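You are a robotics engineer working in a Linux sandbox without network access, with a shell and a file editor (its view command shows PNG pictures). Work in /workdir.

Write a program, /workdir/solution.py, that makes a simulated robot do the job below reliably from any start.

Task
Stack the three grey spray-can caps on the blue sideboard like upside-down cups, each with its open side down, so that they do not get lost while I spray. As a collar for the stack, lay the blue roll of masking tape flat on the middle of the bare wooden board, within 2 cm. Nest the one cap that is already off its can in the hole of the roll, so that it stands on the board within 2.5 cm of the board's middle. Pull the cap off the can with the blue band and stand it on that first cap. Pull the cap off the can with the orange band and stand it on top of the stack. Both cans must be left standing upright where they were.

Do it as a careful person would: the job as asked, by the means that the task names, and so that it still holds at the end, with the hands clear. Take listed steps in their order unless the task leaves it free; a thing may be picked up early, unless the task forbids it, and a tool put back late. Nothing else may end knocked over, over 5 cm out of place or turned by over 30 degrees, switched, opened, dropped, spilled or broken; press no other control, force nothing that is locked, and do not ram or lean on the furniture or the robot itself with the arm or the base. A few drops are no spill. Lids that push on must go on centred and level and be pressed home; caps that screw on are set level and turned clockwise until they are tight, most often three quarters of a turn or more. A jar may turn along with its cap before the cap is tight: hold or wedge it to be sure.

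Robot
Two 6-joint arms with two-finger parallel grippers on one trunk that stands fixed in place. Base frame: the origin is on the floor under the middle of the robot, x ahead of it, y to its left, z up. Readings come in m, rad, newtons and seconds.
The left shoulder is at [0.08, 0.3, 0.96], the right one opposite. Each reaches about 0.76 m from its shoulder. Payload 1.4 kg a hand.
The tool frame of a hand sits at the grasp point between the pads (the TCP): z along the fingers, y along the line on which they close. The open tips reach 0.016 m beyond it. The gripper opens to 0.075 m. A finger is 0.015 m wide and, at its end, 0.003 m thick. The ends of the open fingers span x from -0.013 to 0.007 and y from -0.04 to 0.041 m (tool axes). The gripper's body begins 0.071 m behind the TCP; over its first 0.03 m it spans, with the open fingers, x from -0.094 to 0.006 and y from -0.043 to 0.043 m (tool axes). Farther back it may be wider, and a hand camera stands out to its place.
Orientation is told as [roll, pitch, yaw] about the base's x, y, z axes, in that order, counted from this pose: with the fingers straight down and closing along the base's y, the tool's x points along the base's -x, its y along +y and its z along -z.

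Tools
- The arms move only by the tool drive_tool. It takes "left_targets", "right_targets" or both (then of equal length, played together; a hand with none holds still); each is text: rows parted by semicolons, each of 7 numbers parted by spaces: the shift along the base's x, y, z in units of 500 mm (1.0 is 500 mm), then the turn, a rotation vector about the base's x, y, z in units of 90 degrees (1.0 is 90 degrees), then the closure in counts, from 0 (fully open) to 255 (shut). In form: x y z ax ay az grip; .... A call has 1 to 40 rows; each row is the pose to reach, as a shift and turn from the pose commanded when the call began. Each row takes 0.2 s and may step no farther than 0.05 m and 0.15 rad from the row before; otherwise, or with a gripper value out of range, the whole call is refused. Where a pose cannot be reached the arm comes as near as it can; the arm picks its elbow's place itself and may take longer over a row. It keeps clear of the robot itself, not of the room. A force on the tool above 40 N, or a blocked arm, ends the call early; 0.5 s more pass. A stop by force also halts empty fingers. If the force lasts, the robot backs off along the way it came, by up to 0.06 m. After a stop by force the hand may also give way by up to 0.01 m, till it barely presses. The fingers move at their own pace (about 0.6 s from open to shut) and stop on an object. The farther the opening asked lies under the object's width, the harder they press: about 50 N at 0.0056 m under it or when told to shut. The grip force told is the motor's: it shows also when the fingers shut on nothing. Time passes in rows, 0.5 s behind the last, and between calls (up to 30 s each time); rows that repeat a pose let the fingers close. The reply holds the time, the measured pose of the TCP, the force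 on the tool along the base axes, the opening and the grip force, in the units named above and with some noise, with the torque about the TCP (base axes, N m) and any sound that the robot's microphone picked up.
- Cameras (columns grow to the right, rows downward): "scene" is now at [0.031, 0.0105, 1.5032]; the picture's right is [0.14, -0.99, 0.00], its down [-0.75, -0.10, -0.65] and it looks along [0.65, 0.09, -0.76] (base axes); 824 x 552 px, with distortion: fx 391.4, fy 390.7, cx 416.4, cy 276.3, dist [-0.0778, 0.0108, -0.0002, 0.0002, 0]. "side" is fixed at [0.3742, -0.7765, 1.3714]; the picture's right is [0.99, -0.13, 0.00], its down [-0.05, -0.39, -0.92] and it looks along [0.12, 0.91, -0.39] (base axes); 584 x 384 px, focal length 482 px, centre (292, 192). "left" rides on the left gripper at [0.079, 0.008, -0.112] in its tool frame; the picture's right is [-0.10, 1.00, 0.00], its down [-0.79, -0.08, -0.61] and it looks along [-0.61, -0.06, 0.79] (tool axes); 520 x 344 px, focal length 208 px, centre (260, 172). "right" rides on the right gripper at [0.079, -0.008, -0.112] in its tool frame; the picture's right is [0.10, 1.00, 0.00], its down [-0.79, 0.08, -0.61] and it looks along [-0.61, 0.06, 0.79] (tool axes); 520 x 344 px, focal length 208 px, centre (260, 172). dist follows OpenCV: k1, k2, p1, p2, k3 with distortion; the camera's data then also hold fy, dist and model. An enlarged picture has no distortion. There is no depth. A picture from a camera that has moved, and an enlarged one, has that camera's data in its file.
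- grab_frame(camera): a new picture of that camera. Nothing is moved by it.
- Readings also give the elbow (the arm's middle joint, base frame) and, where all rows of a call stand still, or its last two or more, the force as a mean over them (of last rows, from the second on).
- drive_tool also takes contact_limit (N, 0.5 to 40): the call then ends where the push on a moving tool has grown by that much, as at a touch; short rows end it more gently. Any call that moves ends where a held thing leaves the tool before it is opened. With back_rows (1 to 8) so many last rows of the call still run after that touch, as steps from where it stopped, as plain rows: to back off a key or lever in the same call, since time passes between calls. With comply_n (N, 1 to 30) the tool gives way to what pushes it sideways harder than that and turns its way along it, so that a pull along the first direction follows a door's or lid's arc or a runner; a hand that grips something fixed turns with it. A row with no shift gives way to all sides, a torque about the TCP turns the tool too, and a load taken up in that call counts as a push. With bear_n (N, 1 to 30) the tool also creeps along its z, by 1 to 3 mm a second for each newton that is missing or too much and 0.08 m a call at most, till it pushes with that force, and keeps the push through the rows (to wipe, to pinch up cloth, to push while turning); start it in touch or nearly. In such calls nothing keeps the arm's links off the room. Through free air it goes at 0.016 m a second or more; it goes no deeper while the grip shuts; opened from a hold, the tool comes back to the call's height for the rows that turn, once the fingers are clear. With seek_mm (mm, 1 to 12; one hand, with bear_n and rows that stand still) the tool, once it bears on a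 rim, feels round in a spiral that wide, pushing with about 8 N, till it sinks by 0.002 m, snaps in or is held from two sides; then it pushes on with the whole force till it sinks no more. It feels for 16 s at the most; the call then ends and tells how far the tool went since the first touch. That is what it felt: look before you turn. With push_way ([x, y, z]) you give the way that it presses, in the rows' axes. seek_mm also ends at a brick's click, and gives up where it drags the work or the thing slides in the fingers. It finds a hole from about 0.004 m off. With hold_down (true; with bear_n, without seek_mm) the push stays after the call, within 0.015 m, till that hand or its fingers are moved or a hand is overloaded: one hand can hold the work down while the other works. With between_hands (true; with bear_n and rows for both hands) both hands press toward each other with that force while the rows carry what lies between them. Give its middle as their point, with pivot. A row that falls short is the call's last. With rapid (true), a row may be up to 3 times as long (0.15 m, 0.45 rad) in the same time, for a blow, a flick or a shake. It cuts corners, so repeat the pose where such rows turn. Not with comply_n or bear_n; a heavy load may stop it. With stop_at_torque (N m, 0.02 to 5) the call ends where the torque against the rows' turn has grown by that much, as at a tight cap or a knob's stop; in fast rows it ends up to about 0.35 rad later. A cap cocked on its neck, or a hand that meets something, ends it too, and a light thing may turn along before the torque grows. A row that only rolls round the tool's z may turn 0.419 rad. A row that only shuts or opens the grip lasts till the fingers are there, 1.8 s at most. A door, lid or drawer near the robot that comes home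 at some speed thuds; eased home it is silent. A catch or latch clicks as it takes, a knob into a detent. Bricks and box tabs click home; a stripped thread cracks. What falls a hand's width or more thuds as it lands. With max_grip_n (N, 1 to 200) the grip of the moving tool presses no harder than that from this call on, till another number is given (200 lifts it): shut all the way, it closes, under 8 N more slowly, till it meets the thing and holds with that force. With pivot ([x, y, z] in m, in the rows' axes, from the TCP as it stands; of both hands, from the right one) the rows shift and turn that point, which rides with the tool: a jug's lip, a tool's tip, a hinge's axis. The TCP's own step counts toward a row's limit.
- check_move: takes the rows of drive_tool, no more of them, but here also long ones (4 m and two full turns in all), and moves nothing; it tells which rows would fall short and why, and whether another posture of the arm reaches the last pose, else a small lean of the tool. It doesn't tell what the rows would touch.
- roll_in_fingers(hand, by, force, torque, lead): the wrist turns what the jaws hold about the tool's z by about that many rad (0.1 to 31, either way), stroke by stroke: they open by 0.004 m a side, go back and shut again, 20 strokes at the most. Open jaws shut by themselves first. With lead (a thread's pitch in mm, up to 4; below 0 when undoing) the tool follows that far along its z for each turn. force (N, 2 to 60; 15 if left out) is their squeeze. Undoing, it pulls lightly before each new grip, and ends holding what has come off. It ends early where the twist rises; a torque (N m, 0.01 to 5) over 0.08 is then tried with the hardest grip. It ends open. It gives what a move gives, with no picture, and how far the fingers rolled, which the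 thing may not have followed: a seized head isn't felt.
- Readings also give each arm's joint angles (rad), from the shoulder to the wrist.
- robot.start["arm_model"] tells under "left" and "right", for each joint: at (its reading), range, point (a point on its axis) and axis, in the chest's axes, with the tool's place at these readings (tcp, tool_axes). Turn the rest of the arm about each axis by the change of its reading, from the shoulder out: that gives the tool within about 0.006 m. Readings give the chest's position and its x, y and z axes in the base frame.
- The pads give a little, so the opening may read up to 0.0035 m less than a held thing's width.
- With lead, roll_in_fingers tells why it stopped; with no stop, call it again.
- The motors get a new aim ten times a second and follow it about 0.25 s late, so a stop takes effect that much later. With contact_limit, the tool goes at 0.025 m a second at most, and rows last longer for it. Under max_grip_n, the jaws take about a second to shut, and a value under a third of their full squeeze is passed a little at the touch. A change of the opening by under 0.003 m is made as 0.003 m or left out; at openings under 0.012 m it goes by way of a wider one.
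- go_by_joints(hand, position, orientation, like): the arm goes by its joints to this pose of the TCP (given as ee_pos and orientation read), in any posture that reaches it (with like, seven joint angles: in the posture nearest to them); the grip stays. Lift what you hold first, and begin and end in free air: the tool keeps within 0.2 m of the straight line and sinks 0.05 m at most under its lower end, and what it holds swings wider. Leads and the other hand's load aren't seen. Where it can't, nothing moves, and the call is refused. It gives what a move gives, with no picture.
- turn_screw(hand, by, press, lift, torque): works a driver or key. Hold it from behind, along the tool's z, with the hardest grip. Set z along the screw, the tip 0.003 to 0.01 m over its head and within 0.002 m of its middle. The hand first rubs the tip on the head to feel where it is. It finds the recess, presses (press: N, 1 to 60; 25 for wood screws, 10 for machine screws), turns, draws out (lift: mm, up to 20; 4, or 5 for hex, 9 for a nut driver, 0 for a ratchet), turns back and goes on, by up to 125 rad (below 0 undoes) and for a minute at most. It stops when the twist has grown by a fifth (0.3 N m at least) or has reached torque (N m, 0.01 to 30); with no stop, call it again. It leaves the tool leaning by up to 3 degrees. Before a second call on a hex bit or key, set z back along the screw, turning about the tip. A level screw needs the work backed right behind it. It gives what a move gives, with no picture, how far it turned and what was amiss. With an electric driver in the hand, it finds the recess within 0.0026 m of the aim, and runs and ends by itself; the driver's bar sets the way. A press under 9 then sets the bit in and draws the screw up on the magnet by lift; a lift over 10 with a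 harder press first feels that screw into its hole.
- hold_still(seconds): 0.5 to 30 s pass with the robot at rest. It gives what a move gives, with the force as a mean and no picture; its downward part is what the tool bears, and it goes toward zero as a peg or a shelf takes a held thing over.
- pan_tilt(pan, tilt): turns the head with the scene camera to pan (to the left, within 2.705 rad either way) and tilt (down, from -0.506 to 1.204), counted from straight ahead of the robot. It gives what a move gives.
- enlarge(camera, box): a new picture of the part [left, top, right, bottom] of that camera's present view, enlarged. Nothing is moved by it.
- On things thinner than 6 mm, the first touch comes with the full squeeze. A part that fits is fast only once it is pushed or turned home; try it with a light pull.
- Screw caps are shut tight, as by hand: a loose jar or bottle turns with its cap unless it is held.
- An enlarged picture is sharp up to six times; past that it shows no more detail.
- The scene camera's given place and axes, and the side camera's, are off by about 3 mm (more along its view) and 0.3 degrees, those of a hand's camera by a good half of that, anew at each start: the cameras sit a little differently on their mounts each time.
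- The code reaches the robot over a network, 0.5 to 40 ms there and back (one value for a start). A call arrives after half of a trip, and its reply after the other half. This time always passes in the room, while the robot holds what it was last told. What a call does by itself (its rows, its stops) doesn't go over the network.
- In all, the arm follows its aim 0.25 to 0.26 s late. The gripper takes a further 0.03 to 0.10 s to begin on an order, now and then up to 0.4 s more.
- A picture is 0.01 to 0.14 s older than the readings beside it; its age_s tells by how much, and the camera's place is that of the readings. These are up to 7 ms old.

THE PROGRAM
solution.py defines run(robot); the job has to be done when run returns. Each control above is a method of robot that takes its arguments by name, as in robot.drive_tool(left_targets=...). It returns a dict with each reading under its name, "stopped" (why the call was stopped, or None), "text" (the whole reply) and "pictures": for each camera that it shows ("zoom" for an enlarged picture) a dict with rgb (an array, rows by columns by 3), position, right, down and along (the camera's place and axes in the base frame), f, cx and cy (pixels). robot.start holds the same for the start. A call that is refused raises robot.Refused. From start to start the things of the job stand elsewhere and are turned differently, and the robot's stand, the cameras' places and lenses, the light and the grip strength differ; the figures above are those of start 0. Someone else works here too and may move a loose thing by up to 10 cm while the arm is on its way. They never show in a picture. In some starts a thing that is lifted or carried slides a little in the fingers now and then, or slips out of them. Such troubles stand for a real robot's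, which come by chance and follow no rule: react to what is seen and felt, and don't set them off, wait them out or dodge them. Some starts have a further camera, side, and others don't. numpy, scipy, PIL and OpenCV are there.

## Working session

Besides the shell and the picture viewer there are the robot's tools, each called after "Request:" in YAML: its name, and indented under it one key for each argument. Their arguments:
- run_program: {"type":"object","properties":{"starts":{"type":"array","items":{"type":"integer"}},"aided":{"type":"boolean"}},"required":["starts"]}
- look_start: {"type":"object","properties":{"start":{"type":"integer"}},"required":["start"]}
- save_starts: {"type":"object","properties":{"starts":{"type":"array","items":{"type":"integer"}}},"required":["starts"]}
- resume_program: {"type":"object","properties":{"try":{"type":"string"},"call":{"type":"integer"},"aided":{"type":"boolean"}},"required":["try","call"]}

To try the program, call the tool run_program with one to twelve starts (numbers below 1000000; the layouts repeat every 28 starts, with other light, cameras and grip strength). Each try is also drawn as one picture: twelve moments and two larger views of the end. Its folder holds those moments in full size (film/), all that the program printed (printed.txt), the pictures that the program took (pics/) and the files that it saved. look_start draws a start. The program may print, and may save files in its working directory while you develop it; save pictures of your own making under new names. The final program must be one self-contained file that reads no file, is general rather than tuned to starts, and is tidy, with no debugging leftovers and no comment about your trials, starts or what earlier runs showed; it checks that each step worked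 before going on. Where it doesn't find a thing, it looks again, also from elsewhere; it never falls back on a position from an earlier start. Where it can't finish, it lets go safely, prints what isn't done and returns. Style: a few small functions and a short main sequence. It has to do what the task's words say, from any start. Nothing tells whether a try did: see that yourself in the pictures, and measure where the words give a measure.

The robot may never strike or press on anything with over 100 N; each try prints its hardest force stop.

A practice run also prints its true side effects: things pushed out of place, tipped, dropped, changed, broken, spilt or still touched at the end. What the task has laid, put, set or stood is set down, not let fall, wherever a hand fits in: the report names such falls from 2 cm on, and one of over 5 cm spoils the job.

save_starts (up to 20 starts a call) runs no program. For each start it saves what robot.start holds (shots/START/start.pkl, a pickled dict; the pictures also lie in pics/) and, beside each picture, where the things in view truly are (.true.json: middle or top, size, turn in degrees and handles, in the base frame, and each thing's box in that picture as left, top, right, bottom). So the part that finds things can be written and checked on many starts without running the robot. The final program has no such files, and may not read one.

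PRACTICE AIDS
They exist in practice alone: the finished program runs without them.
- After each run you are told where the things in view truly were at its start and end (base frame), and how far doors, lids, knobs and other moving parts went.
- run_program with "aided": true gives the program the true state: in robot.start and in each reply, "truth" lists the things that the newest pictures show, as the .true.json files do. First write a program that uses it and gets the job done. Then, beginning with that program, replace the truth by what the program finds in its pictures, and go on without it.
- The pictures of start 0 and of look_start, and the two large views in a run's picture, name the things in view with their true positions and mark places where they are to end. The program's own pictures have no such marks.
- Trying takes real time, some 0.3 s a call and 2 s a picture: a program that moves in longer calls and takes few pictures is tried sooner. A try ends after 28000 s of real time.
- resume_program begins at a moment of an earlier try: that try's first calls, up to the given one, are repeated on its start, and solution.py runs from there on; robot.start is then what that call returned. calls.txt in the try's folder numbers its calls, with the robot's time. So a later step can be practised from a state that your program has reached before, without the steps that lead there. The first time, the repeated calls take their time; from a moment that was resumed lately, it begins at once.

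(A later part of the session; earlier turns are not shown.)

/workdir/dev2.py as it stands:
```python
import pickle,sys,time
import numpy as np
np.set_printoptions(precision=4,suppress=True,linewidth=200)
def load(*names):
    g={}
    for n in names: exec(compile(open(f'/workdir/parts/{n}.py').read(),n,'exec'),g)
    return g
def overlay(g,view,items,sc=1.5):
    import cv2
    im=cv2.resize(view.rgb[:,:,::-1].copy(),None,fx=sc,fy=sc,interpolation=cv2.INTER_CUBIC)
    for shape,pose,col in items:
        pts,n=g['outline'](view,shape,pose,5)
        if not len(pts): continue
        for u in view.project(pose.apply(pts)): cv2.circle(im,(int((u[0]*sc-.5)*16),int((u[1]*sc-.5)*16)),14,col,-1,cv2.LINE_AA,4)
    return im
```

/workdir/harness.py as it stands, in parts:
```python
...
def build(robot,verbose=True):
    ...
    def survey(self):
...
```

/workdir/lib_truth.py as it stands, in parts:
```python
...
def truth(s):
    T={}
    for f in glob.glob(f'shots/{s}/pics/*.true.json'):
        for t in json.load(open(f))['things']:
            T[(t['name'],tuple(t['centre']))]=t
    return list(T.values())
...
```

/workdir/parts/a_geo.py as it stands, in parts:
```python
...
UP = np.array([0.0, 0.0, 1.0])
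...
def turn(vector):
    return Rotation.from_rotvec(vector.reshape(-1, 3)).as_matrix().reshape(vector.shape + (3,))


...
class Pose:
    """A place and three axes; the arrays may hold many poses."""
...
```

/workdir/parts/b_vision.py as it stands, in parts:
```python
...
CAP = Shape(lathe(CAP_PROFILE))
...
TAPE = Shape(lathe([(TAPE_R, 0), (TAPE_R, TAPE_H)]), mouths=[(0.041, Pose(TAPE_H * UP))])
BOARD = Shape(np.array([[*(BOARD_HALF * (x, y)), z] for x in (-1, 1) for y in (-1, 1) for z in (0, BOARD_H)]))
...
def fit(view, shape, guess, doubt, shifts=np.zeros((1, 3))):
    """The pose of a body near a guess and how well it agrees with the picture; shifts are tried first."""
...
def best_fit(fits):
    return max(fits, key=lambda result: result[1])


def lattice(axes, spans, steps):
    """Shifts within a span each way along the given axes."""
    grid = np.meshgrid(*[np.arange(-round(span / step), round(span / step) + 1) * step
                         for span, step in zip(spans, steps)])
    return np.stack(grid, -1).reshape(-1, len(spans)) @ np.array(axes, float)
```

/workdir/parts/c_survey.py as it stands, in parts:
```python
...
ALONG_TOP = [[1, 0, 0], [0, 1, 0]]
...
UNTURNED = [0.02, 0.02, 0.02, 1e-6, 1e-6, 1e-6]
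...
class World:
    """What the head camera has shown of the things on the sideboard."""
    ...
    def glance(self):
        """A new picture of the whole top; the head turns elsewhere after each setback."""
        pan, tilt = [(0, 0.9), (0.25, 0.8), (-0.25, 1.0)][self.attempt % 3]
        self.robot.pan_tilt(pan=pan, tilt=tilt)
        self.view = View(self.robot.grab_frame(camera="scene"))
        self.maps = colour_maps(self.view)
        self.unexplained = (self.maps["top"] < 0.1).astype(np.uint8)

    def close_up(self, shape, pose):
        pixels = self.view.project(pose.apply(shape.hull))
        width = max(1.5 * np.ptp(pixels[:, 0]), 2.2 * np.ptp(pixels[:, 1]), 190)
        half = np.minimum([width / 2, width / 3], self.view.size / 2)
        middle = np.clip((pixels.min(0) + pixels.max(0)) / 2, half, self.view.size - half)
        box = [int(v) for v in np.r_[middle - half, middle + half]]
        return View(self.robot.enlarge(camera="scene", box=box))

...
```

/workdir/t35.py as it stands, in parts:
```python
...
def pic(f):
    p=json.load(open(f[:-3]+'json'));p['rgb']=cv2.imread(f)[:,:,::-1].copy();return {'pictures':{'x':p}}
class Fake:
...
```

```bash
cd /workdir && sed -n 30,99p parts/a_geo.py; cat parts/e_plan.py; cat ed.py
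```

```text
def dot(a, b):
    return (a * b).sum(-1, keepdims=True)


def flat(v):
    return v * np.array([1.0, 1.0, 0.0])


def clipped(v, most):
    return unit(v) * min(norm(v), most)


def turn(vector):
    return Rotation.from_rotvec(vector.reshape(-1, 3)).as_matrix().reshape(vector.shape + (3,))


def rotvec(matrix):
    return Rotation.from_matrix(matrix).as_rotvec()


def swing(a, b):
    """The least turn that takes the direction a to b."""
    axis = np.cross(a, b)
    return turn(unit(axis) * np.arctan2(norm(axis), a @ b))


def tool_axes(yaw, tilt):
    """Tool axes (columns): fingers close level, point along yaw, raised from straight down by tilt."""
    yaw, tilt = np.broadcast_arrays(yaw, tilt)
    c, s, ct, st = np.cos(yaw), np.sin(yaw), np.cos(tilt), np.sin(tilt)
    return np.stack([np.stack([-c * ct, -s * ct, -st], -1), np.stack([-s, c, 0 * c], -1),
                     np.stack([c * st, s * st, -ct], -1)], -1)


class Pose:
    """A place and three axes; the arrays may hold many poses."""

    def __init__(self, p=(0, 0, 0), R=np.eye(3)):
        self.p, self.R = np.asarray(p, float), R

    def __mul__(self, other):
        return Pose(self.p + (self.R @ other.p[..., None])[..., 0], self.R @ other.R)

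    def __add__(self, shift):
        return Pose(self.p + shift, self.R)

    def __getitem__(self, i):
        return Pose(self.p[i], self.R[i])

    def inverse(self):
        return Pose(-self.R.T @ self.p, self.R.T)

    def apply(self, points):
        return self.p[..., None, :] + points @ np.swapaxes(self.R, -1, -2)

    def toward(self, other, shares):
        shares = np.asarray(shares)[:, None]
        return Pose(self.p + shares * (other.p - self.p), turn(shares * rotvec(other.R @ self.R.T)) @ self.R)


def ring(radius, height, n=72):
    a = np.arange(n) * 2 * np.pi / n
    return np.c_[radius * np.cos(a), radius * np.sin(a), np.full(n, height)]


def lathe(profile):
    return np.vstack([ring(radius, height) for radius, height in profile])


# ---------------------------------------------------------------- planning

def level_pose(numbers):
    """Tool poses from rows of x, y, z, yaw and tilt."""
    return Pose(numbers[..., :3], tool_axes(numbers[..., 3], numbers[..., 4]))


def level_numbers(pose):
    ahead = np.cross(pose.R[:, 1], UP)
    return np.r_[pose.p, np.arctan2(ahead[1], ahead[0]), np.arctan2(pose.R[:, 2] @ ahead, -pose.R[2, 2])]


def heading(arm, place):
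    return np.arctan2(*(place - shoulder_axis(arm.side))[1::-1])


def backed(pose, back, up):
    """The tool pose, drawn back level along its fingers and lifted."""
    return pose + (up * UP - back * np.cross(pose.R[..., 1], UP))


def crowding(gap):
    """The cost of passing something this closely."""
    return 30 * np.maximum(0.03 - gap, 0) + 200 * np.maximum(0.012 - gap, 0) + 1000 * np.maximum(-gap, 0)


def straining(slack):
    return 20 * np.maximum(0.05 - slack, 0) + 150 * np.maximum(0.028 - slack, 0) + 2000 * np.maximum(0.012 - slack, 0)


def pose_cost(arm, tool, posts, other=None, own=None):
    """How bad tool poses are for reach and room; own are posts that only the fingers may touch."""
    centres, radii, slack = arm.balls(tool)
    body, body_radii = centres[..., :-2 * len(FINGER), :], radii[:-2 * len(FINGER)]
    gaps = [gap_to_posts(centres, radii, posts), 3 * (body[..., 2] - body_radii - TABLE).min(-1)]
    if other is not None:
        gaps.append(gap_to_balls(centres, radii, *other))
    if own is not None:
        gaps.append(gap_to_posts(body, body_radii, own) + 0.012)
    return sum(map(crowding, gaps)) + straining(slack)


class Site:
    """A place at which a hand takes or leaves a thing, with the cost of each tilt and its best yaw."""

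    def __init__(self, arm, grip, foot, posts, own=None, other=None, facing=None, leeway=60, stages=None, R=np.eye(3)):
        self.grip, self.foot, self.place = grip, foot, Pose(foot, R)
        turns = np.radians(np.arange(-leeway, leeway + 1, 5))
        yaws = turns + (heading(arm, foot) if facing is None else facing)
        tool = self.place * grip.pose(yaws, grip.tilts[:, None])
        cost = np.maximum.reduce([pose_cost(arm, backed(tool, *stage), posts, other, own)
                                  for stage in [(0, 0), *(stages or grip.stages)]])
        cost += 0.4 * abs(turns - (0, 0, 0.45, -0.45)[arm.world.attempt % 4])
        self.costs, self.yaws = cost.min(1), yaws[cost.argmin(1)]

    def pose(self, choice):
        return self.place * self.grip.pose(self.yaws[choice], self.grip.tilts[choice])


def cheapest(plans):
    return min(plans, key=lambda plan: plan[0])


def agree_on(*sites):
    """The cost and the tool poses of the one tilt that suits all sites best."""
    grip = sites[0].grip
    costs = sum(site.costs for site in sites) + 0.5 * abs(grip.tilts - grip.best_tilt)
    return costs.min(), [site.pose(costs.argmin()) for site in sites]


class Grip:
    """How a thing is held: the TCP's height over its foot and its offset from its axis, and the way in."""

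    def __init__(self, height, tilts, best_tilt, stages, aside=0.0, back=0.0, force=200, width=OPEN, shut=0.0,
                 holds=(0.05, 0.07)):
        self.height, self.aside, self.back, self.stages = height, aside, back, stages
        self.tilts, self.best_tilt = np.radians(np.arange(tilts[0], tilts[1] + 1, 2)), np.radians(best_tilt)
        self.force, self.width, self.shut, self.holds = force, width, shut, holds

    def pose(self, yaw, tilt):
        R = tool_axes(yaw, tilt)
        return backed(Pose(self.aside * R[..., 1], R), self.back, self.height)


def passage_cost(arm, numbers):
    """How bad it is to pass through poses, for the arm and for what it holds."""
    tool, posts = level_pose(numbers), arm.world.posts()
    cost = pose_cost(arm, tool, posts, arm.other.balls(arm.other.pose)[:2]) + crowding(tool.p[..., 2] - TABLE - 0.02)
    if arm.held:
        ends = [ring(arm.held.radius - 0.01, height, 8) for height in (0.01, arm.held.height - 0.01)]
        load = (tool * arm.held_at).apply(np.vstack(ends))
        cost += crowding(gap_to_posts(load, 0.012, posts)) + crowding(load[..., 2].min(-1) - TABLE - 0.005)
    return cost


def improve_stops(arm, stops, random):
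    """Shifts the stops between the ends of a way at random, as long as that makes it better."""
    spread = np.array([0.08, 0.08, 0.08, 0.25, 0 if arm.held else 0.15])
    for scale in (1, 1, 0.6, 0.4, 0.25, 0.15):
        ways = np.repeat(stops[None], 60, 0)
        ways[1:, 1:-1] += scale * spread * random.normal(size=(59, 2, 5)) * (random.random((59, 2, 5)) < 0.6)
        legs = np.diff(ways, axis=1)
        cost = passage_cost(arm, ways[:, :-1, None] + np.c_[0.125:1:8j] * legs[:, :, None])
        stops = ways[(norm(legs * [1, 1, 1, 0.15, 0.15]) * (1 + 10 * cost.mean(2))).sum(1).argmin()]
    return stops


def route(arm, goal, random=np.random.default_rng(0)):
    """Tool poses that lead to the goal round all things and the other arm."""
    start, end = level_numbers(arm.pose), level_numbers(goal)
    for height, share in [(0, 0.25), (0.15, 0.1), (0.06, 0.25), (0.25, 0), (0, 0.33)]:
        stops = start + np.c_[[0, share, 1 - share, 1]] * (end - start)
        stops[1:3, 2] = np.maximum(stops[1:3, 2], min(start[2], end[2]) + height)
        stops = improve_stops(arm, stops, random)
        numbers = np.vstack([np.linspace(a, b, int(norm((b - a) * [1, 1, 1, 0.25, 0.25]) / 0.024) + 1, endpoint=False)
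                             for a, b in zip(stops, stops[1:])] + [end])
        cost = passage_cost(arm, numbers)
        if cost.max() < max(cost[0], min(cost[-1], 10)) + 1.2:
            return list(level_pose(numbers[1:-1])) + [goal]
    raise Trouble(f"there is no clear way for the {arm.name} arm")


def travel(arm, goal, step=0.03):
    """Takes the hand elsewhere, where its camera's last sight no longer holds."""
    arm.correction = Pose()
    arm.follow(route(arm, goal), step)
A,B,C,D,E,F=['/workdir/parts/'+n+'.py' for n in 'a_geo b_vision c_survey d_arm e_plan f_job'.split()];H='/workdir/harness.py'
def sub(p,a,b,n=1):
    s=open(p).read();assert s.count(a)>=1,(p,a);open(p,'w').write(s.replace(a,b) if n==0 else s.replace(a,b,n))
def between(p,a,b,new):
    s=open(p).read();i=s.index(a);j=s.index(b,i) if b else len(s);open(p,'w').write(s[:i]+new+s[j:])
```

```bash
cd /workdir && cat > stub_survey.py <<'E'
import sys,pickle; sys.path.insert(0,'/workdir')
import harness
def run(robot):
    g,robot=harness.build(robot)
    world=g['World'](robot)
    arms=left,right=g['Arm'](robot,world,'left'),g['Arm'](robot,world,'right')
    left.other,right.other=right,left
    g['unfold'](arms)
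    for k in range(3):
        w=g['World'](robot);w.attempt=k;w.survey()
    pickle.dump(g['RR'].truth,open('truth.pkl','wb'))
E
cp stub_survey.py solution.py
```

```text
(no output)
```

Request:
run_program:
  starts: [617,16,148,12,154,14,15,586,229,21,628,8]
  aided: true

```text
start 617: the program ran to its end; ended at 71 s after 38 calls; force stops 0; side effects: none; picture: runs/068_start617/film.png
truly, at the start (base frame, m): masking tape middle [0.478, 0.012, 0.812], turned 6.0 degrees; bare sample board middle [0.647, -0.116, 0.809], turned 74.0 degrees; lid middle [0.46, -0.139, 0.826], turned 90.0 degrees; spray can middle [0.595, 0.091, 0.889], turned -15.0 degrees; lid middle [0.595, 0.091, 0.973], turned -15.0 degrees; spray can middle [0.432, -0.238, 0.889], turned 40.0 degrees; lid middle [0.432, -0.238, 0.973], turned 40.0 degrees; dial middle [0.47, 0.341, 0.848], turned to 0.0 degrees (shut 0.0, open 355.0); kitchen timer middle [0.47, 0.341, 0.817], turned 90.0 degrees; kitchen scale middle [0.66, 0.291, 0.809], turned 90.0 degrees; hand vacuum power button middle [0.556, -0.442, 0.952], slid to -0.0 (shut 0.0, open 0.002); top sideboard drawer middle [0.524, -0.15, 0.63], slid to 0.0 (shut 0.0, open 0.308); hand vacuum middle [0.57, -0.521, 0.876], turned 100.0 degrees; kitchen scale tare button middle [0.746, 0.346, 0.819], slid to -0.0 (shut 0.0, open 0.002)
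truly, at the end (base frame, m): masking tape middle [0.478, 0.012, 0.812], turned 6.0 degrees; bare sample board middle [0.647, -0.116, 0.809], turned 74.0 degrees; lid middle [0.46, -0.139, 0.826], turned 90.0 degrees; spray can middle [0.595, 0.091, 0.889], turned -15.0 degrees; lid middle [0.595, 0.091, 0.973], turned -15.0 degrees; spray can middle [0.432, -0.238, 0.889], turned 40.0 degrees; lid middle [0.432, -0.238, 0.973], turned 40.0 degrees; hand vacuum power button middle [0.556, -0.442, 0.952], slid to -0.0 (shut 0.0, open 0.002); dial middle [0.47, 0.341, 0.848], turned to 0.0 degrees (shut 0.0, open 355.0); kitchen timer middle [0.47, 0.341, 0.817], turned 90.0 degrees; hand vacuum middle [0.57, -0.521, 0.876], turned 100.0 degrees
truly, parts that move: dial turns from 0 (shut) to 355 (open) degrees: 0 at the start, 0 to 0 on the way, 0 at the end; hand vacuum power button slides from 0 (shut) to 2 (open) mm: -0 at the start, -0 to -0 on the way, -0 at the end; top sideboard drawer slides from 0 (shut) to 308 (open) mm: 0 at the start, 0 to 0 on the way, 0 at the end; kitchen scale tare button slides from 0 (shut) to 2 (open) mm: -0 at the start, -0 to -0 on the way, -0 at the end

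start 16: the program ran to its end; ended at 28 s after 27 calls; force stops 0; side effects: none; picture: runs/068_start16/film.png
truly, at the start (base frame, m): masking tape middle [0.371, 0.1, 0.812], turned 90.0 degrees; bare sample board middle [0.639, -0.023, 0.809], turned -85.0 degrees; lid middle [0.361, -0.03, 0.826], turned 90.0 degrees; spray can middle [0.389, 0.296, 0.889], turned 156.0 degrees; lid middle [0.389, 0.296, 0.973], turned 156.0 degrees; spray can middle [0.387, -0.172, 0.889], turned -43.0 degrees; lid middle [0.387, -0.172, 0.973], turned -43.0 degrees; dial middle [0.371, 0.45, 0.848], turned to 0.0 degrees (shut 0.0, open 355.0); kitchen timer middle [0.371, 0.45, 0.817], turned 90.0 degrees; kitchen scale middle [0.561, 0.4, 0.809], turned 90.0 degrees; hand vacuum middle [0.52, -0.521, 0.876], turned 100.0 degrees; kitchen scale tare button middle [0.647, 0.455, 0.819], slid to -0.0 (shut 0.0, open 0.002); top sideboard drawer middle [0.474, -0.15, 0.63], slid to 0.0 (shut 0.0, open 0.308)
truly, at the end (base frame, m): masking tape middle [0.371, 0.1, 0.812], turned 90.0 degrees; bare sample board middle [0.639, -0.023, 0.809], turned -85.0 degrees; lid middle [0.361, -0.03, 0.826], turned 90.0 degrees; spray can middle [0.389, 0.296, 0.889], turned 156.0 degrees; lid middle [0.389, 0.296, 0.973], turned 156.0 degrees; spray can middle [0.387, -0.172, 0.889], turned -43.0 degrees; lid middle [0.387, -0.172, 0.973], turned -43.0 degrees; dial middle [0.371, 0.45, 0.848], turned to 0.0 degrees (shut 0.0, open 355.0); hand vacuum power button middle [0.506, -0.442, 0.952], slid to -0.0 (shut 0.0, open 0.002); kitchen timer middle [0.371, 0.45, 0.817], turned 90.0 degrees; hand vacuum middle [0.52, -0.521, 0.876], turned 100.0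 degrees; kitchen scale middle [0.561, 0.4, 0.809], turned 90.0 degrees; kitchen scale tare button middle [0.647, 0.455, 0.819], slid to -0.0 (shut 0.0, open 0.002)
truly, parts that move: dial turns from 0 (shut) to 355 (open) degrees: 0 at the start, 0 to 0 on the way, 0 at the end; kitchen scale tare button slides from 0 (shut) to 2 (open) mm: -0 at the start, -0 to -0 on the way, -0 at the end; top sideboard drawer slides from 0 (shut) to 308 (open) mm: 0 at the start, 0 to 0 on the way, 0 at the end; hand vacuum power button slides from 0 (shut) to 2 (open) mm: -0 at the start, -0 to -0 on the way, -0 at the end

start 148: the program ran to its end; ended at 20 s after 27 calls; force stops 0; side effects: none; picture: runs/068_start148/film.png
truly, at the start (base frame, m): masking tape middle [0.446, 0.061, 0.812], turned 180.0 degrees; bare sample board middle [0.683, 0.104, 0.809], turned 57.0 degrees; lid middle [0.46, -0.097, 0.826], turned 90.0 degrees; spray can middle [0.411, 0.205, 0.889], turned 178.0 degrees; lid middle [0.411, 0.205, 0.973], turned 178.0 degrees; spray can middle [0.483, -0.228, 0.889], turned 30.0 degrees; lid middle [0.483, -0.228, 0.973], turned 30.0 degrees; dial middle [0.47, 0.383, 0.848], turned to 0.0 degrees (shut 0.0, open 355.0); kitchen timer middle [0.47, 0.383, 0.817], turned 90.0 degrees; kitchen scale middle [0.66, 0.333, 0.809], turned 90.0 degrees; kitchen scale tare button middle [0.746, 0.388, 0.819], slid to -0.0 (shut 0.0, open 0.002); hand vacuum middle [0.57, -0.521, 0.876], turned 100.0 degrees; top sideboard drawer middle [0.524, -0.15, 0.63], slid to 0.0 (shut 0.0, open 0.308)
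truly, at the end (base frame, m): masking tape middle [0.446, 0.061, 0.812], turned 180.0 degrees; bare sample board middle [0.683, 0.104, 0.809], turned 57.0 degrees; lid middle [0.46, -0.097, 0.826], turned 90.0 degrees; spray can middle [0.411, 0.205, 0.889], turned 178.0 degrees; lid middle [0.411, 0.205, 0.973], turned 178.0 degrees; spray can middle [0.483, -0.228, 0.889], turned 30.0 degrees; lid middle [0.483, -0.228, 0.973], turned 30.0 degrees; hand vacuum power button middle [0.556, -0.442, 0.952], slid to -0.0 (shut 0.0, open 0.002); dial middle [0.47, 0.383, 0.848], turned to 0.0 degrees (shut 0.0, open 355.0); kitchen timer middle [0.47, 0.383, 0.817], turned 90.0 degrees; hand vacuum middle [0.57, -0.521, 0.876], turned 100.0 degrees
truly, parts that move: dial turns from 0 (shut) to 355 (open) degrees: 0 at the start, 0 to 0 on the way, 0 at the end; kitchen scale tare button slides from 0 (shut) to 2 (open) mm: -0 at the start, -0 to -0 on the way, -0 at the end; top sideboard drawer slides from 0 (shut) to 308 (open) mm: 0 at the start, 0 to 0 on the way, 0 at the end; hand vacuum power button slides from 0 (shut) to 2 (open) mm: -0 at the start, -0 to -0 on the way, -0 at the end

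start 12: the program ran to its end; ended at 23 s after 27 calls; force stops 0; side effects: none; picture: runs/068_start12/film.png
truly, at the start (base frame, m): masking tape middle [0.455, -0.076, 0.812], turned -37.0 degrees; bare sample board middle [0.669, -0.146, 0.809], turned -6.0 degrees; lid middle [0.46, -0.21, 0.826], turned 90.0 degrees; spray can middle [0.623, 0.053, 0.889], turned 110.0 degrees; lid middle [0.623, 0.053, 0.973], turned 110.0 degrees; spray can middle [0.549, -0.312, 0.889], turned 95.0 degrees; lid middle [0.549, -0.312, 0.973], turned 95.0 degrees; dial middle [0.47, 0.27, 0.848], turned to 0.0 degrees (shut 0.0, open 355.0); kitchen timer middle [0.47, 0.27, 0.817], turned 90.0 degrees; kitchen scale middle [0.66, 0.22, 0.809], turned 90.0 degrees; hand vacuum middle [0.57, -0.571, 0.876], turned 100.0 degrees; top sideboard drawer middle [0.524, -0.2, 0.63], slid to 0.0 (shut 0.0, open 0.308); kitchen scale tare button middle [0.746, 0.275, 0.819], slid to -0.0 (shut 0.0, open 0.002)
truly, at the end (base frame, m): masking tape middle [0.455, -0.076, 0.812], turned -37.0 degrees; bare sample board middle [0.669, -0.146, 0.809], turned -6.0 degrees; lid middle [0.46, -0.21, 0.826], turned 90.0 degrees; spray can middle [0.623, 0.053, 0.889], turned 110.0 degrees; lid middle [0.623, 0.053, 0.973], turned 110.0 degrees; spray can middle [0.549, -0.312, 0.889], turned 95.0 degrees; lid middle [0.549, -0.312, 0.973], turned 95.0 degrees; hand vacuum power button middle [0.556, -0.492, 0.952], slid to -0.0 (shut 0.0, open 0.002); dial middle [0.47, 0.27, 0.848], turned to 0.0 degrees (shut 0.0, open 355.0); kitchen timer middle [0.47, 0.27, 0.817], turned 90.0 degrees; hand vacuum middle [0.57, -0.571, 0.876], turned 100.0 degrees
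truly, parts that move: dial turns from 0 (shut) to 355 (open) degrees: 0 at the start, 0 to 0 on the way, 0 at the end; top sideboard drawer slides from 0 (shut) to 308 (open) mm: 0 at the start, 0 to 0 on the way, 0 at the end; kitchen scale tare button slides from 0 (shut) to 2 (open) mm: -0 at the start, -0 to -0 on the way, -0 at the end; hand vacuum power button slides from 0 (shut) to 2 (open) mm: -0 at the start, -0 to -0 on the way, -0 at the end

start 154: the program ran to its end; ended at 23 s after 27 calls; force stops 0; side effects: none; picture: runs/068_start154/film.png
truly, at the start (base frame, m): masking tape middle [0.45, 0.189, 0.812], turned -93.0 degrees; bare sample board middle [0.646, 0.048, 0.809], turned -88.0 degrees; lid middle [0.46, 0.046, 0.826], turned 90.0 degrees; spray can middle [0.511, 0.325, 0.889], turned -45.0 degrees; lid middle [0.511, 0.325, 0.973], turned -45.0 degrees; spray can middle [0.498, -0.071, 0.889], turned 170.0 degrees; lid middle [0.498, -0.071, 0.973], turned 170.0 degrees; hand vacuum power button middle [0.556, -0.392, 0.952], slid to -0.0 (shut 0.0, open 0.002); hand vacuum middle [0.57, -0.471, 0.876], turned 100.0 degrees; dial middle [0.47, 0.526, 0.848], turned to 0.0 degrees (shut 0.0, open 355.0); kitchen timer middle [0.47, 0.526, 0.817], turned 90.0 degrees; top sideboard drawer middle [0.524, -0.1, 0.63], slid to 0.0 (shut 0.0, open 0.308); kitchen scale middle [0.66, 0.476, 0.809], turned 90.0 degrees
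truly, at the end (base frame, m): masking tape middle [0.45, 0.189, 0.812], turned -93.0 degrees; bare sample board middle [0.646, 0.048, 0.809], turned -88.0 degrees; lid middle [0.46, 0.046, 0.826], turned 90.0 degrees; spray can middle [0.511, 0.325, 0.889], turned -45.0 degrees; lid middle [0.511, 0.325, 0.973], turned -45.0 degrees; spray can middle [0.498, -0.071, 0.889], turned 170.0 degrees; lid middle [0.498, -0.071, 0.973], turned 170.0 degrees; hand vacuum power button middle [0.556, -0.392, 0.952], slid to -0.0 (shut 0.0, open 0.002); dial middle [0.47, 0.526, 0.848], turned to 0.0 degrees (shut 0.0, open 355.0); kitchen timer middle [0.47, 0.526, 0.817], turned 90.0 degrees; hand vacuum middle [0.57, -0.471, 0.876], turned 100.0 degrees; kitchen scale middle [0.66, 0.476, 0.809], turned 90.0 degrees
truly, parts that move: hand vacuum power button slides from 0 (shut) to 2 (open) mm: -0 at the start, -0 to -0 on the way, -0 at the end; dial turns from 0 (shut) to 355 (open) degrees: 0 at the start, 0 to 0 on the way, 0 at the end; top sideboard drawer slides from 0 (shut) to 308 (open) mm: 0 at the start, 0 to 0 on the way, 0 at the end

start 14: the program ran to its end; ended at 21 s after 27 calls; force stops 0; side effects: none; picture: runs/068_start14/film.png
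truly, at the start (base frame, m): masking tape middle [0.45, 0.189, 0.812], turned -93.0 degrees; bare sample board middle [0.646, 0.048, 0.809], turned -88.0 degrees; lid middle [0.46, 0.046, 0.826], turned 90.0 degrees; spray can middle [0.511, 0.325, 0.889], turned -45.0 degrees; lid middle [0.511, 0.325, 0.973], turned -45.0 degrees; spray can middle [0.498, -0.071, 0.889], turned 170.0 degrees; lid middle [0.498, -0.071, 0.973], turned 170.0 degrees; hand vacuum power button middle [0.556, -0.392, 0.952], slid to -0.0 (shut 0.0, open 0.002); hand vacuum middle [0.57, -0.471, 0.876], turned 100.0 degrees; dial middle [0.47, 0.526, 0.848], turned to 0.0 degrees (shut 0.0, open 355.0); kitchen timer middle [0.47, 0.526, 0.817], turned 90.0 degrees; top sideboard drawer middle [0.524, -0.1, 0.63], slid to 0.0 (shut 0.0, open 0.308); kitchen scale middle [0.66, 0.476, 0.809], turned 90.0 degrees
truly, at the end (base frame, m): masking tape middle [0.45, 0.189, 0.812], turned -93.0 degrees; bare sample board middle [0.646, 0.048, 0.809], turned -88.0 degrees; lid middle [0.46, 0.046, 0.826], turned 90.0 degrees; spray can middle [0.511, 0.325, 0.889], turned -45.0 degrees; lid middle [0.511, 0.325, 0.973], turned -45.0 degrees; spray can middle [0.498, -0.071, 0.889], turned 170.0 degrees; lid middle [0.498, -0.071, 0.973], turned 170.0 degrees; hand vacuum power button middle [0.556, -0.392, 0.952], slid to -0.0 (shut 0.0, open 0.002); dial middle [0.47, 0.526, 0.848], turned to 0.0 degrees (shut 0.0, open 355.0); kitchen timer middle [0.47, 0.526, 0.817], turned 90.0 degrees; hand vacuum middle [0.57, -0.471, 0.876], turned 100.0 degrees; kitchen scale middle [0.66, 0.476, 0.809], turned 90.0 degrees
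truly, parts that move: hand vacuum power button slides from 0 (shut) to 2 (open) mm: -0 at the start, -0 to -0 on the way, -0 at the end; dial turns from 0 (shut) to 355 (open) degrees: 0 at the start, 0 to 0 on the way, 0 at the end; top sideboard drawer slides from 0 (shut) to 308 (open) mm: 0 at the start, 0 to 0 on the way, 0 at the end

start 15: the program ran to its end; ended at 21 s after 27 calls; force stops 0; side effects: none; picture: runs/068_start15/film.png
truly, at the start (base frame, m): masking tape middle [0.48, 0.057, 0.812], turned 62.0 degrees; bare sample board middle [0.687, 0.102, 0.809], turned -92.0 degrees; lid middle [0.46, -0.065, 0.826], turned 90.0 degrees; spray can middle [0.481, 0.187, 0.889], turned 16.0 degrees; lid middle [0.481, 0.187, 0.973], turned 16.0 degrees; spray can middle [0.607, -0.122, 0.889], turned 89.0 degrees; lid middle [0.607, -0.122, 0.973], turned 89.0 degrees; dial middle [0.47, 0.415, 0.848], turned to 0.0 degrees (shut 0.0, open 355.0); kitchen timer middle [0.47, 0.415, 0.817], turned 90.0 degrees; hand vacuum power button middle [0.556, -0.442, 0.952], slid to -0.0 (shut 0.0, open 0.002); hand vacuum middle [0.57, -0.521, 0.876], turned 100.0 degrees; kitchen scale middle [0.66, 0.365, 0.809], turned 90.0 degrees; top sideboard drawer middle [0.524, -0.15, 0.63], slid to 0.0 (shut 0.0, open 0.308)
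truly, at the end (base frame, m): masking tape middle [0.48, 0.057, 0.812], turned 62.0 degrees; bare sample board middle [0.687, 0.102, 0.809], turned -92.0 degrees; lid middle [0.46, -0.065, 0.826], turned 90.0 degrees; spray can middle [0.481, 0.187, 0.889], turned 16.0 degrees; lid middle [0.481, 0.187, 0.973], turned 16.0 degrees; spray can middle [0.607, -0.122, 0.889], turned 89.0 degrees; lid middle [0.607, -0.122, 0.973], turned 89.0 degrees; dial middle [0.47, 0.415, 0.848], turned to 0.0 degrees (shut 0.0, open 355.0); hand vacuum power button middle [0.556, -0.442, 0.952], slid to -0.0 (shut 0.0, open 0.002); kitchen timer middle [0.47, 0.415, 0.817], turned 90.0 degrees; hand vacuum middle [0.57, -0.521, 0.876], turned 100.0 degrees; kitchen scale middle [0.66, 0.365, 0.809], turned 90.0 degrees
truly, parts that move: dial turns from 0 (shut) to 355 (open) degrees: 0 at the start, 0 to 0 on the way, 0 at the end; hand vacuum power button slides from 0 (shut) to 2 (open) mm: -0 at the start, -0 to -0 on the way, -0 at the end; top sideboard drawer slides from 0 (shut) to 308 (open) mm: 0 at the start, 0 to 0 on the way, 0 at the end

start 586: the program ran to its end; ended at 20 s after 27 calls; force stops 0; side effects: none; picture: runs/068_start586/film.png
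truly, at the start (base frame, m): masking tape middle [0.45, -0.02, 0.812], turned 143.0 degrees; bare sample board middle [0.655, -0.143, 0.809], turned -54.0 degrees; lid middle [0.46, -0.172, 0.826], turned 90.0 degrees; spray can middle [0.423, 0.132, 0.889], turned 28.0 degrees; lid middle [0.423, 0.132, 0.973], turned 28.0 degrees; spray can middle [0.437, -0.309, 0.889], turned -158.0 degrees; lid middle [0.437, -0.309, 0.973], turned -158.0 degrees; dial middle [0.47, 0.308, 0.848], turned to 0.0 degrees (shut 0.0, open 355.0); kitchen timer middle [0.47, 0.308, 0.817], turned 90.0 degrees; kitchen scale middle [0.66, 0.258, 0.809], turned 90.0 degrees; hand vacuum power button middle [0.556, -0.492, 0.952], slid to -0.0 (shut 0.0, open 0.002); top sideboard drawer middle [0.524, -0.2, 0.63], slid to 0.0 (shut 0.0, open 0.308); hand vacuum middle [0.57, -0.571, 0.876], turned 100.0 degrees; kitchen scale tare button middle [0.746, 0.313, 0.819], slid to -0.0 (shut 0.0, open 0.002)
truly, at the end (base frame, m): masking tape middle [0.45, -0.02, 0.812], turned 143.0 degrees; bare sample board middle [0.655, -0.143, 0.809], turned -54.0 degrees; lid middle [0.46, -0.172, 0.826], turned 90.0 degrees; spray can middle [0.423, 0.132, 0.889], turned 28.0 degrees; lid middle [0.423, 0.132, 0.973], turned 28.0 degrees; spray can middle [0.437, -0.309, 0.889], turned -158.0 degrees; lid middle [0.437, -0.309, 0.973], turned -158.0 degrees; hand vacuum power button middle [0.556, -0.492, 0.952], slid to -0.0 (shut 0.0, open 0.002); dial middle [0.47, 0.308, 0.848], turned to 0.0 degrees (shut 0.0, open 355.0); kitchen timer middle [0.47, 0.308, 0.817], turned 90.0 degrees; hand vacuum middle [0.57, -0.571, 0.876], turned 100.0 degrees
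truly, parts that move: dial turns from 0 (shut) to 355 (open) degrees: 0 at the start, 0 to 0 on the way, 0 at the end; hand vacuum power button slides from 0 (shut) to 2 (open) mm: -0 at the start, -0 to -0 on the way, -0 at the end; top sideboard drawer slides from 0 (shut) to 308 (open) mm: 0 at the start, 0 to 0 on the way, 0 at the end; kitchen scale tare button slides from 0 (shut) to 2 (open) mm: -0 at the start, -0 to -0 on the way, -0 at the end

start 229: the program ran to its end; ended at 23 s after 27 calls; force stops 0; side effects: none; picture: runs/068_start229/film.png
truly, at the start (base frame, m): masking tape middle [0.445, 0.148, 0.812], turned 115.0 degrees; bare sample board middle [0.731, -0.073, 0.809], turned 101.0 degrees; lid middle [0.503, -0.03, 0.826], turned 90.0 degrees; spray can middle [0.472, 0.29, 0.889], turned 139.0 degrees; lid middle [0.472, 0.29, 0.973], turned 139.0 degrees; spray can middle [0.527, -0.163, 0.889], turned -160.0 degrees; lid middle [0.527, -0.163, 0.973], turned -160.0 degrees; hand vacuum middle [0.57, -0.521, 0.876], turned 100.0 degrees; top sideboard drawer middle [0.524, -0.15, 0.63], slid to 0.0 (shut 0.0, open 0.308); kitchen scale middle [0.703, 0.4, 0.809], turned 90.0 degrees
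truly, at the end (base frame, m): masking tape middle [0.445, 0.148, 0.812], turned 115.0 degrees; bare sample board middle [0.731, -0.073, 0.809], turned 101.0 degrees; lid middle [0.503, -0.03, 0.826], turned 90.0 degrees; spray can middle [0.472, 0.29, 0.889], turned 139.0 degrees; lid middle [0.472, 0.29, 0.973], turned 139.0 degrees; spray can middle [0.527, -0.163, 0.889], turned -160.0 degrees; lid middle [0.527, -0.163, 0.973], turned -160.0 degrees; hand vacuum power button middle [0.556, -0.442, 0.952], slid to -0.0 (shut 0.0, open 0.002); dial middle [0.513, 0.45, 0.848], turned to 0.0 degrees (shut 0.0, open 355.0); kitchen timer middle [0.513, 0.45, 0.817], turned 90.0 degrees; hand vacuum middle [0.57, -0.521, 0.876], turned 100.0 degrees
truly, parts that move: top sideboard drawer slides from 0 (shut) to 308 (open) mm: 0 at the start, 0 to 0 on the way, 0 at the end; dial turns from 0 (shut) to 355 (open) degrees: 0 at the start, 0 to 0 on the way, 0 at the end; hand vacuum power button slides from 0 (shut) to 2 (open) mm: -0 at the start, -0 to -0 on the way, -0 at the end

start 21: the program ran to its end; ended at 21 s after 27 calls; force stops 0; side effects: none; picture: runs/068_start21/film.png
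truly, at the start (base frame, m): masking tape middle [0.411, 0.204, 0.812], turned -15.0 degrees; bare sample board middle [0.648, 0.063, 0.809], turned -108.0 degrees; lid middle [0.41, 0.01, 0.826], turned 90.0 degrees; spray can middle [0.543, 0.246, 0.889], turned 112.0 degrees; lid middle [0.543, 0.246, 0.973], turned 112.0 degrees; spray can middle [0.429, -0.082, 0.889], turned -104.0 degrees; lid middle [0.429, -0.082, 0.973], turned -104.0 degrees; dial middle [0.42, 0.49, 0.848], turned to 0.0 degrees (shut 0.0, open 355.0); kitchen timer middle [0.42, 0.49, 0.817], turned 90.0 degrees; kitchen scale middle [0.61, 0.44, 0.809], turned 90.0 degrees; hand vacuum middle [0.52, -0.521, 0.876], turned 100.0 degrees; top sideboard drawer middle [0.474, -0.15, 0.63], slid to 0.0 (shut 0.0, open 0.308)
truly, at the end (base frame, m): masking tape middle [0.411, 0.204, 0.812], turned -15.0 degrees; bare sample board middle [0.648, 0.063, 0.809], turned -108.0 degrees; lid middle [0.41, 0.01, 0.826], turned 90.0 degrees; spray can middle [0.543, 0.246, 0.889], turned 112.0 degrees; lid middle [0.543, 0.246, 0.973], turned 112.0 degrees; spray can middle [0.429, -0.082, 0.889], turned -104.0 degrees; lid middle [0.429, -0.082, 0.973], turned -104.0 degrees; hand vacuum power button middle [0.506, -0.442, 0.952], slid to -0.0 (shut 0.0, open 0.002); dial middle [0.42, 0.49, 0.848], turned to 0.0 degrees (shut 0.0, open 355.0); kitchen timer middle [0.42, 0.49, 0.817], turned 90.0 degrees; hand vacuum middle [0.52, -0.521, 0.876], turned 100.0 degrees; kitchen scale middle [0.61, 0.44, 0.809], turned 90.0 degrees
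truly, parts that move: dial turns from 0 (shut) to 355 (open) degrees: 0 at the start, 0 to 0 on the way, 0 at the end; top sideboard drawer slides from 0 (shut) to 308 (open) mm: 0 at the start, 0 to 0 on the way, 0 at the end; hand vacuum power button slides from 0 (shut) to 2 (open) mm: -0 at the start, -0 to -0 on the way, -0 at the end

start 628: the program ran to its end; ended at 20 s after 27 calls; force stops 0; side effects: none; picture: runs/068_start628/film.png
truly, at the start (base frame, m): masking tape middle [0.455, -0.076, 0.812], turned -37.0 degrees; bare sample board middle [0.669, -0.146, 0.809], turned -6.0 degrees; lid middle [0.46, -0.21, 0.826], turned 90.0 degrees; spray can middle [0.623, 0.053, 0.889], turned 110.0 degrees; lid middle [0.623, 0.053, 0.973], turned 110.0 degrees; spray can middle [0.549, -0.312, 0.889], turned 95.0 degrees; lid middle [0.549, -0.312, 0.973], turned 95.0 degrees; dial middle [0.47, 0.27, 0.848], turned to 0.0 degrees (shut 0.0, open 355.0); kitchen timer middle [0.47, 0.27, 0.817], turned 90.0 degrees; kitchen scale middle [0.66, 0.22, 0.809], turned 90.0 degrees; hand vacuum middle [0.57, -0.571, 0.876], turned 100.0 degrees; top sideboard drawer middle [0.524, -0.2, 0.63], slid to 0.0 (shut 0.0, open 0.308); kitchen scale tare button middle [0.746, 0.275, 0.819], slid to -0.0 (shut 0.0, open 0.002)
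truly, at the end (base frame, m): masking tape middle [0.455, -0.076, 0.812], turned -37.0 degrees; bare sample board middle [0.669, -0.146, 0.809], turned -6.0 degrees; lid middle [0.46, -0.21, 0.826], turned 90.0 degrees; spray can middle [0.623, 0.053, 0.889], turned 110.0 degrees; lid middle [0.623, 0.053, 0.973], turned 110.0 degrees; spray can middle [0.549, -0.312, 0.889], turned 95.0 degrees; lid middle [0.549, -0.312, 0.973], turned 95.0 degrees; hand vacuum power button middle [0.556, -0.492, 0.952], slid to -0.0 (shut 0.0, open 0.002); dial middle [0.47, 0.27, 0.848], turned to 0.0 degrees (shut 0.0, open 355.0); kitchen timer middle [0.47, 0.27, 0.817], turned 90.0 degrees; hand vacuum middle [0.57, -0.571, 0.876], turned 100.0 degrees
truly, parts that move: dial turns from 0 (shut) to 355 (open) degrees: 0 at the start, 0 to 0 on the way, 0 at the end; top sideboard drawer slides from 0 (shut) to 308 (open) mm: 0 at the start, 0 to 0 on the way, 0 at the end; kitchen scale tare button slides from 0 (shut) to 2 (open) mm: -0 at the start, -0 to -0 on the way, -0 at the end; hand vacuum power button slides from 0 (shut) to 2 (open) mm: -0 at the start, -0 to -0 on the way, -0 at the end

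start 8: the program ran to its end; ended at 22 s after 27 calls; force stops 0; side effects: none; picture: runs/068_start8/film.png
truly, at the start (base frame, m): masking tape middle [0.446, 0.061, 0.812], turned 180.0 degrees; bare sample board middle [0.683, 0.104, 0.809], turned 57.0 degrees; lid middle [0.46, -0.097, 0.826], turned 90.0 degrees; spray can middle [0.411, 0.205, 0.889], turned 178.0 degrees; lid middle [0.411, 0.205, 0.973], turned 178.0 degrees; spray can middle [0.483, -0.228, 0.889], turned 30.0 degrees; lid middle [0.483, -0.228, 0.973], turned 30.0 degrees; dial middle [0.47, 0.383, 0.848], turned to 0.0 degrees (shut 0.0, open 355.0); kitchen timer middle [0.47, 0.383, 0.817], turned 90.0 degrees; kitchen scale middle [0.66, 0.333, 0.809], turned 90.0 degrees; kitchen scale tare button middle [0.746, 0.388, 0.819], slid to -0.0 (shut 0.0, open 0.002); hand vacuum middle [0.57, -0.521, 0.876], turned 100.0 degrees; top sideboard drawer middle [0.524, -0.15, 0.63], slid to 0.0 (shut 0.0, open 0.308)
truly, at the end (base frame, m): masking tape middle [0.446, 0.061, 0.812], turned 180.0 degrees; bare sample board middle [0.683, 0.104, 0.809], turned 57.0 degrees; lid middle [0.46, -0.097, 0.826], turned 90.0 degrees; spray can middle [0.411, 0.205, 0.889], turned 178.0 degrees; lid middle [0.411, 0.205, 0.973], turned 178.0 degrees; spray can middle [0.483, -0.228, 0.889], turned 30.0 degrees; lid middle [0.483, -0.228, 0.973], turned 30.0 degrees; hand vacuum power button middle [0.556, -0.442, 0.952], slid to -0.0 (shut 0.0, open 0.002); dial middle [0.47, 0.383, 0.848], turned to 0.0 degrees (shut 0.0, open 355.0); kitchen timer middle [0.47, 0.383, 0.817], turned 90.0 degrees; hand vacuum middle [0.57, -0.521, 0.876], turned 100.0 degrees
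truly, parts that move: dial turns from 0 (shut) to 355 (open) degrees: 0 at the start, 0 to 0 on the way, 0 at the end; kitchen scale tare button slides from 0 (shut) to 2 (open) mm: -0 at the start, -0 to -0 on the way, -0 at the end; top sideboard drawer slides from 0 (shut) to 308 (open) mm: 0 at the start, 0 to 0 on the way, 0 at the end; hand vacuum power button slides from 0 (shut) to 2 (open) mm: -0 at the start, -0 to -0 on the way, -0 at the end
```

```bash
cd /workdir && cp good_067.py solution.py && ls runs/068_start617 && ls runs/068_start617/pics | wc -l && python3 -c "
import pickle;t=pickle.load(open('runs/068_start617/truth.pkl','rb'));print(type(t));print(str(t)[:600])"; diff -rq parts parts_v10 && echo parts==v10
```

```text
calls.txt
film
film.png
fits
log.txt
pics
printed.txt
solution.py
truth.pkl
76
<class 'list'>
[{'name': 'masking tape', 'centre': [0.478, 0.012, 0.812], 'size': [0.112, 0.112, 0.025], 'yaw': 6.0, 'tilt': 0, 'foot_top_z': [0.8, 0.825]}, {'name': 'bare sample board', 'centre': [0.647, -0.116, 0.809], 'size': [0.19, 0.13, 0.018], 'yaw': 74.0, 'tilt': 0, 'foot_top_z': [0.8, 0.818]}, {'name': 'lid', 'centre': [0.46, -0.139, 0.826], 'size': [0.066, 0.066, 0.051], 'yaw': 90.0, 'tilt': 0, 'foot_top_z': [0.8, 0.851]}, {'name': 'spray can', 'centre': [0.595, 0.091, 0.889], 'size': [0.066, 0.066, 0.179], 'yaw': -15.0, 'tilt': 0, 'foot_top_z': [0.8, 0.979]}, {'name': 'lid', 'centre': [0.595, 0.091
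parts==v10
```

```bash
cd /workdir && cat > t51.py <<'E'
from t35 import *
def scenes(d):
    z=sorted(glob.glob(d+'/pics/*.png'),key=lambda f:int(f.split('/')[-1].split('_')[0]));out=[]
    for i,f in enumerate(z):
        if 'scene' not in f or '/000_' in f: continue
        r=Fake();r.scene=pic(f);r.zooms=[]
        for h in z[i+1:]:
            if 'zoom' not in h:break
            r.zooms.append(pic(h))
        out.append(r)
    return out
def truth(d):
    T=pickle.load(open(d+'/truth.pkl','rb'));P=lambda t:Pose([*t['centre'][:2],t['foot_top_z'][0]],turn(np.radians(t['yaw'])*UP))
    by=lambda n:[P(t) for t in T if t['name']==n]
    return dict(tape=by('masking tape')[0],board=by('bare sample board')[0],caps=by('lid'),cans=by('spray can'))
def job(d):
    T=truth(d);r=scenes(d)[0];w=World(r);w.glance();out=[d[9:].ljust(9)]
    L=lattice(ALONG_TOP,[.026,.02],[.001,.001])
    t=Pose(T['tape'].p);seen,q=fit(w.close_up(TAPE,t),TAPE,t,UNTURNED,L);e=seen.p-t.p
    out.append('tape %s %.2f'%((e*1e3).round(1),q))
    b=T['board'];v=w.close_up(BOARD,b)
    best=None
    for dz in(-.012,-.008,-.004,0):
        ray=b.p-v.camera.p
        f=fit(v,BOARD,b+e+ray*dz/ray[2],[.01,.01,.01,1e-6,1e-6,.05],lattice(ALONG_TOP,[.008,.008],[.001,.001]))
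        best=f if best is None else best_fit([best,f])
    out.append('board-tape %s %.2f'%(((best[0].p-b.p-e)*1e3).round(1),best[1]))
    cv2.imwrite('/tmp/b_%s.jpg'%d.split('start')[1],overlay(g,v,[(BOARD,best[0],(0,255,0))],1.0))
    for c in T['caps']:
        c=Pose(c.p);seen,q=fit(w.close_up(CAP,c),CAP,c+e,UNTURNED,L);out.append('cap %.1f %.2f'%((seen.p-c.p-e)[2]*1e3,q))
    return '  '.join(out)
if __name__=='__main__':
    with Pool(2) as p: print('\n'.join(p.map(job,sorted(glob.glob('runs/068_*')))))
E
python3 t51.py
```

```text
start12    tape [ 3.9  0.8 -6.2] 0.99  board-tape [ 4.4 -0.7 -5.2] 1.00  cap -2.2 1.00  cap -0.9 0.96  cap -0.4 0.98
start14    tape [ 0.2 -0.2  0.6] 0.99  board-tape [ 7.   0.6 -9.6] 0.84  cap -2.2 0.99  cap 1.4 0.96  cap -0.5 0.99
start148   tape [ 0.3  1.3 -6.5] 0.99  board-tape [ 5.9  0.8 -7.8] 0.98  cap -1.1 0.99  cap 1.1 0.97  cap 0.7 0.92
start15    tape [-2.2 -3.  -2. ] 1.00  board-tape [ 5.2  1.  -6.5] 0.95  cap -0.8 1.00  cap -0.1 1.00  cap -1.0 0.95
start154   tape [-0.2 -1.2 -4.2] 0.99  board-tape [ 6.5  1.3 -7.1] 0.84  cap -1.5 0.99  cap 1.2 0.99  cap 0.9 0.96
start16    tape [ 1.9  6.1 -7.8] 0.99  board-tape [  8.1   5.2 -10.4] 0.71  cap -2.9 0.99  cap 0.2 0.99  cap -2.0 0.98
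start21    tape [-3.5 -1.4 -1.1] 0.99  board-tape [ 2.8 -1.  -4.5] 0.71  cap -1.4 0.97  cap -0.5 0.98  cap -0.4 0.98
start229   tape [-4.6 -2.5  1.7] 0.99  board-tape [ 11.2  -2.7 -12. ] 0.93  cap -1.9 1.00  cap 0.4 1.00  cap -0.2 0.97
start586   tape [ 0.8 -1.6 -3.5] 0.99  board-tape [ 4.8 -0.5 -4.9] 1.00  cap -1.6 1.00  cap -0.7 1.00  cap 0.9 0.96
start617   tape [-5.8 -4.1 -9.3] 0.99  board-tape [  8.7  -3.3 -11.4] 0.82  cap -0.1 0.97  cap -1.4 0.98  cap 2.2 0.98
start628   tape [ 3.5 -5.1 -0.6] 0.99  board-tape [ 2.9 -1.3 -2.5] 0.99  cap -2.3 1.00  cap 0.0 0.89  cap 0.5 0.92
start8     tape [-0.2  0.   4.7] 1.00  board-tape [ 4.1  1.8 -4. ] 1.00  cap -2.9 0.99  cap -1.4 0.99  cap -0.7 0.95
```

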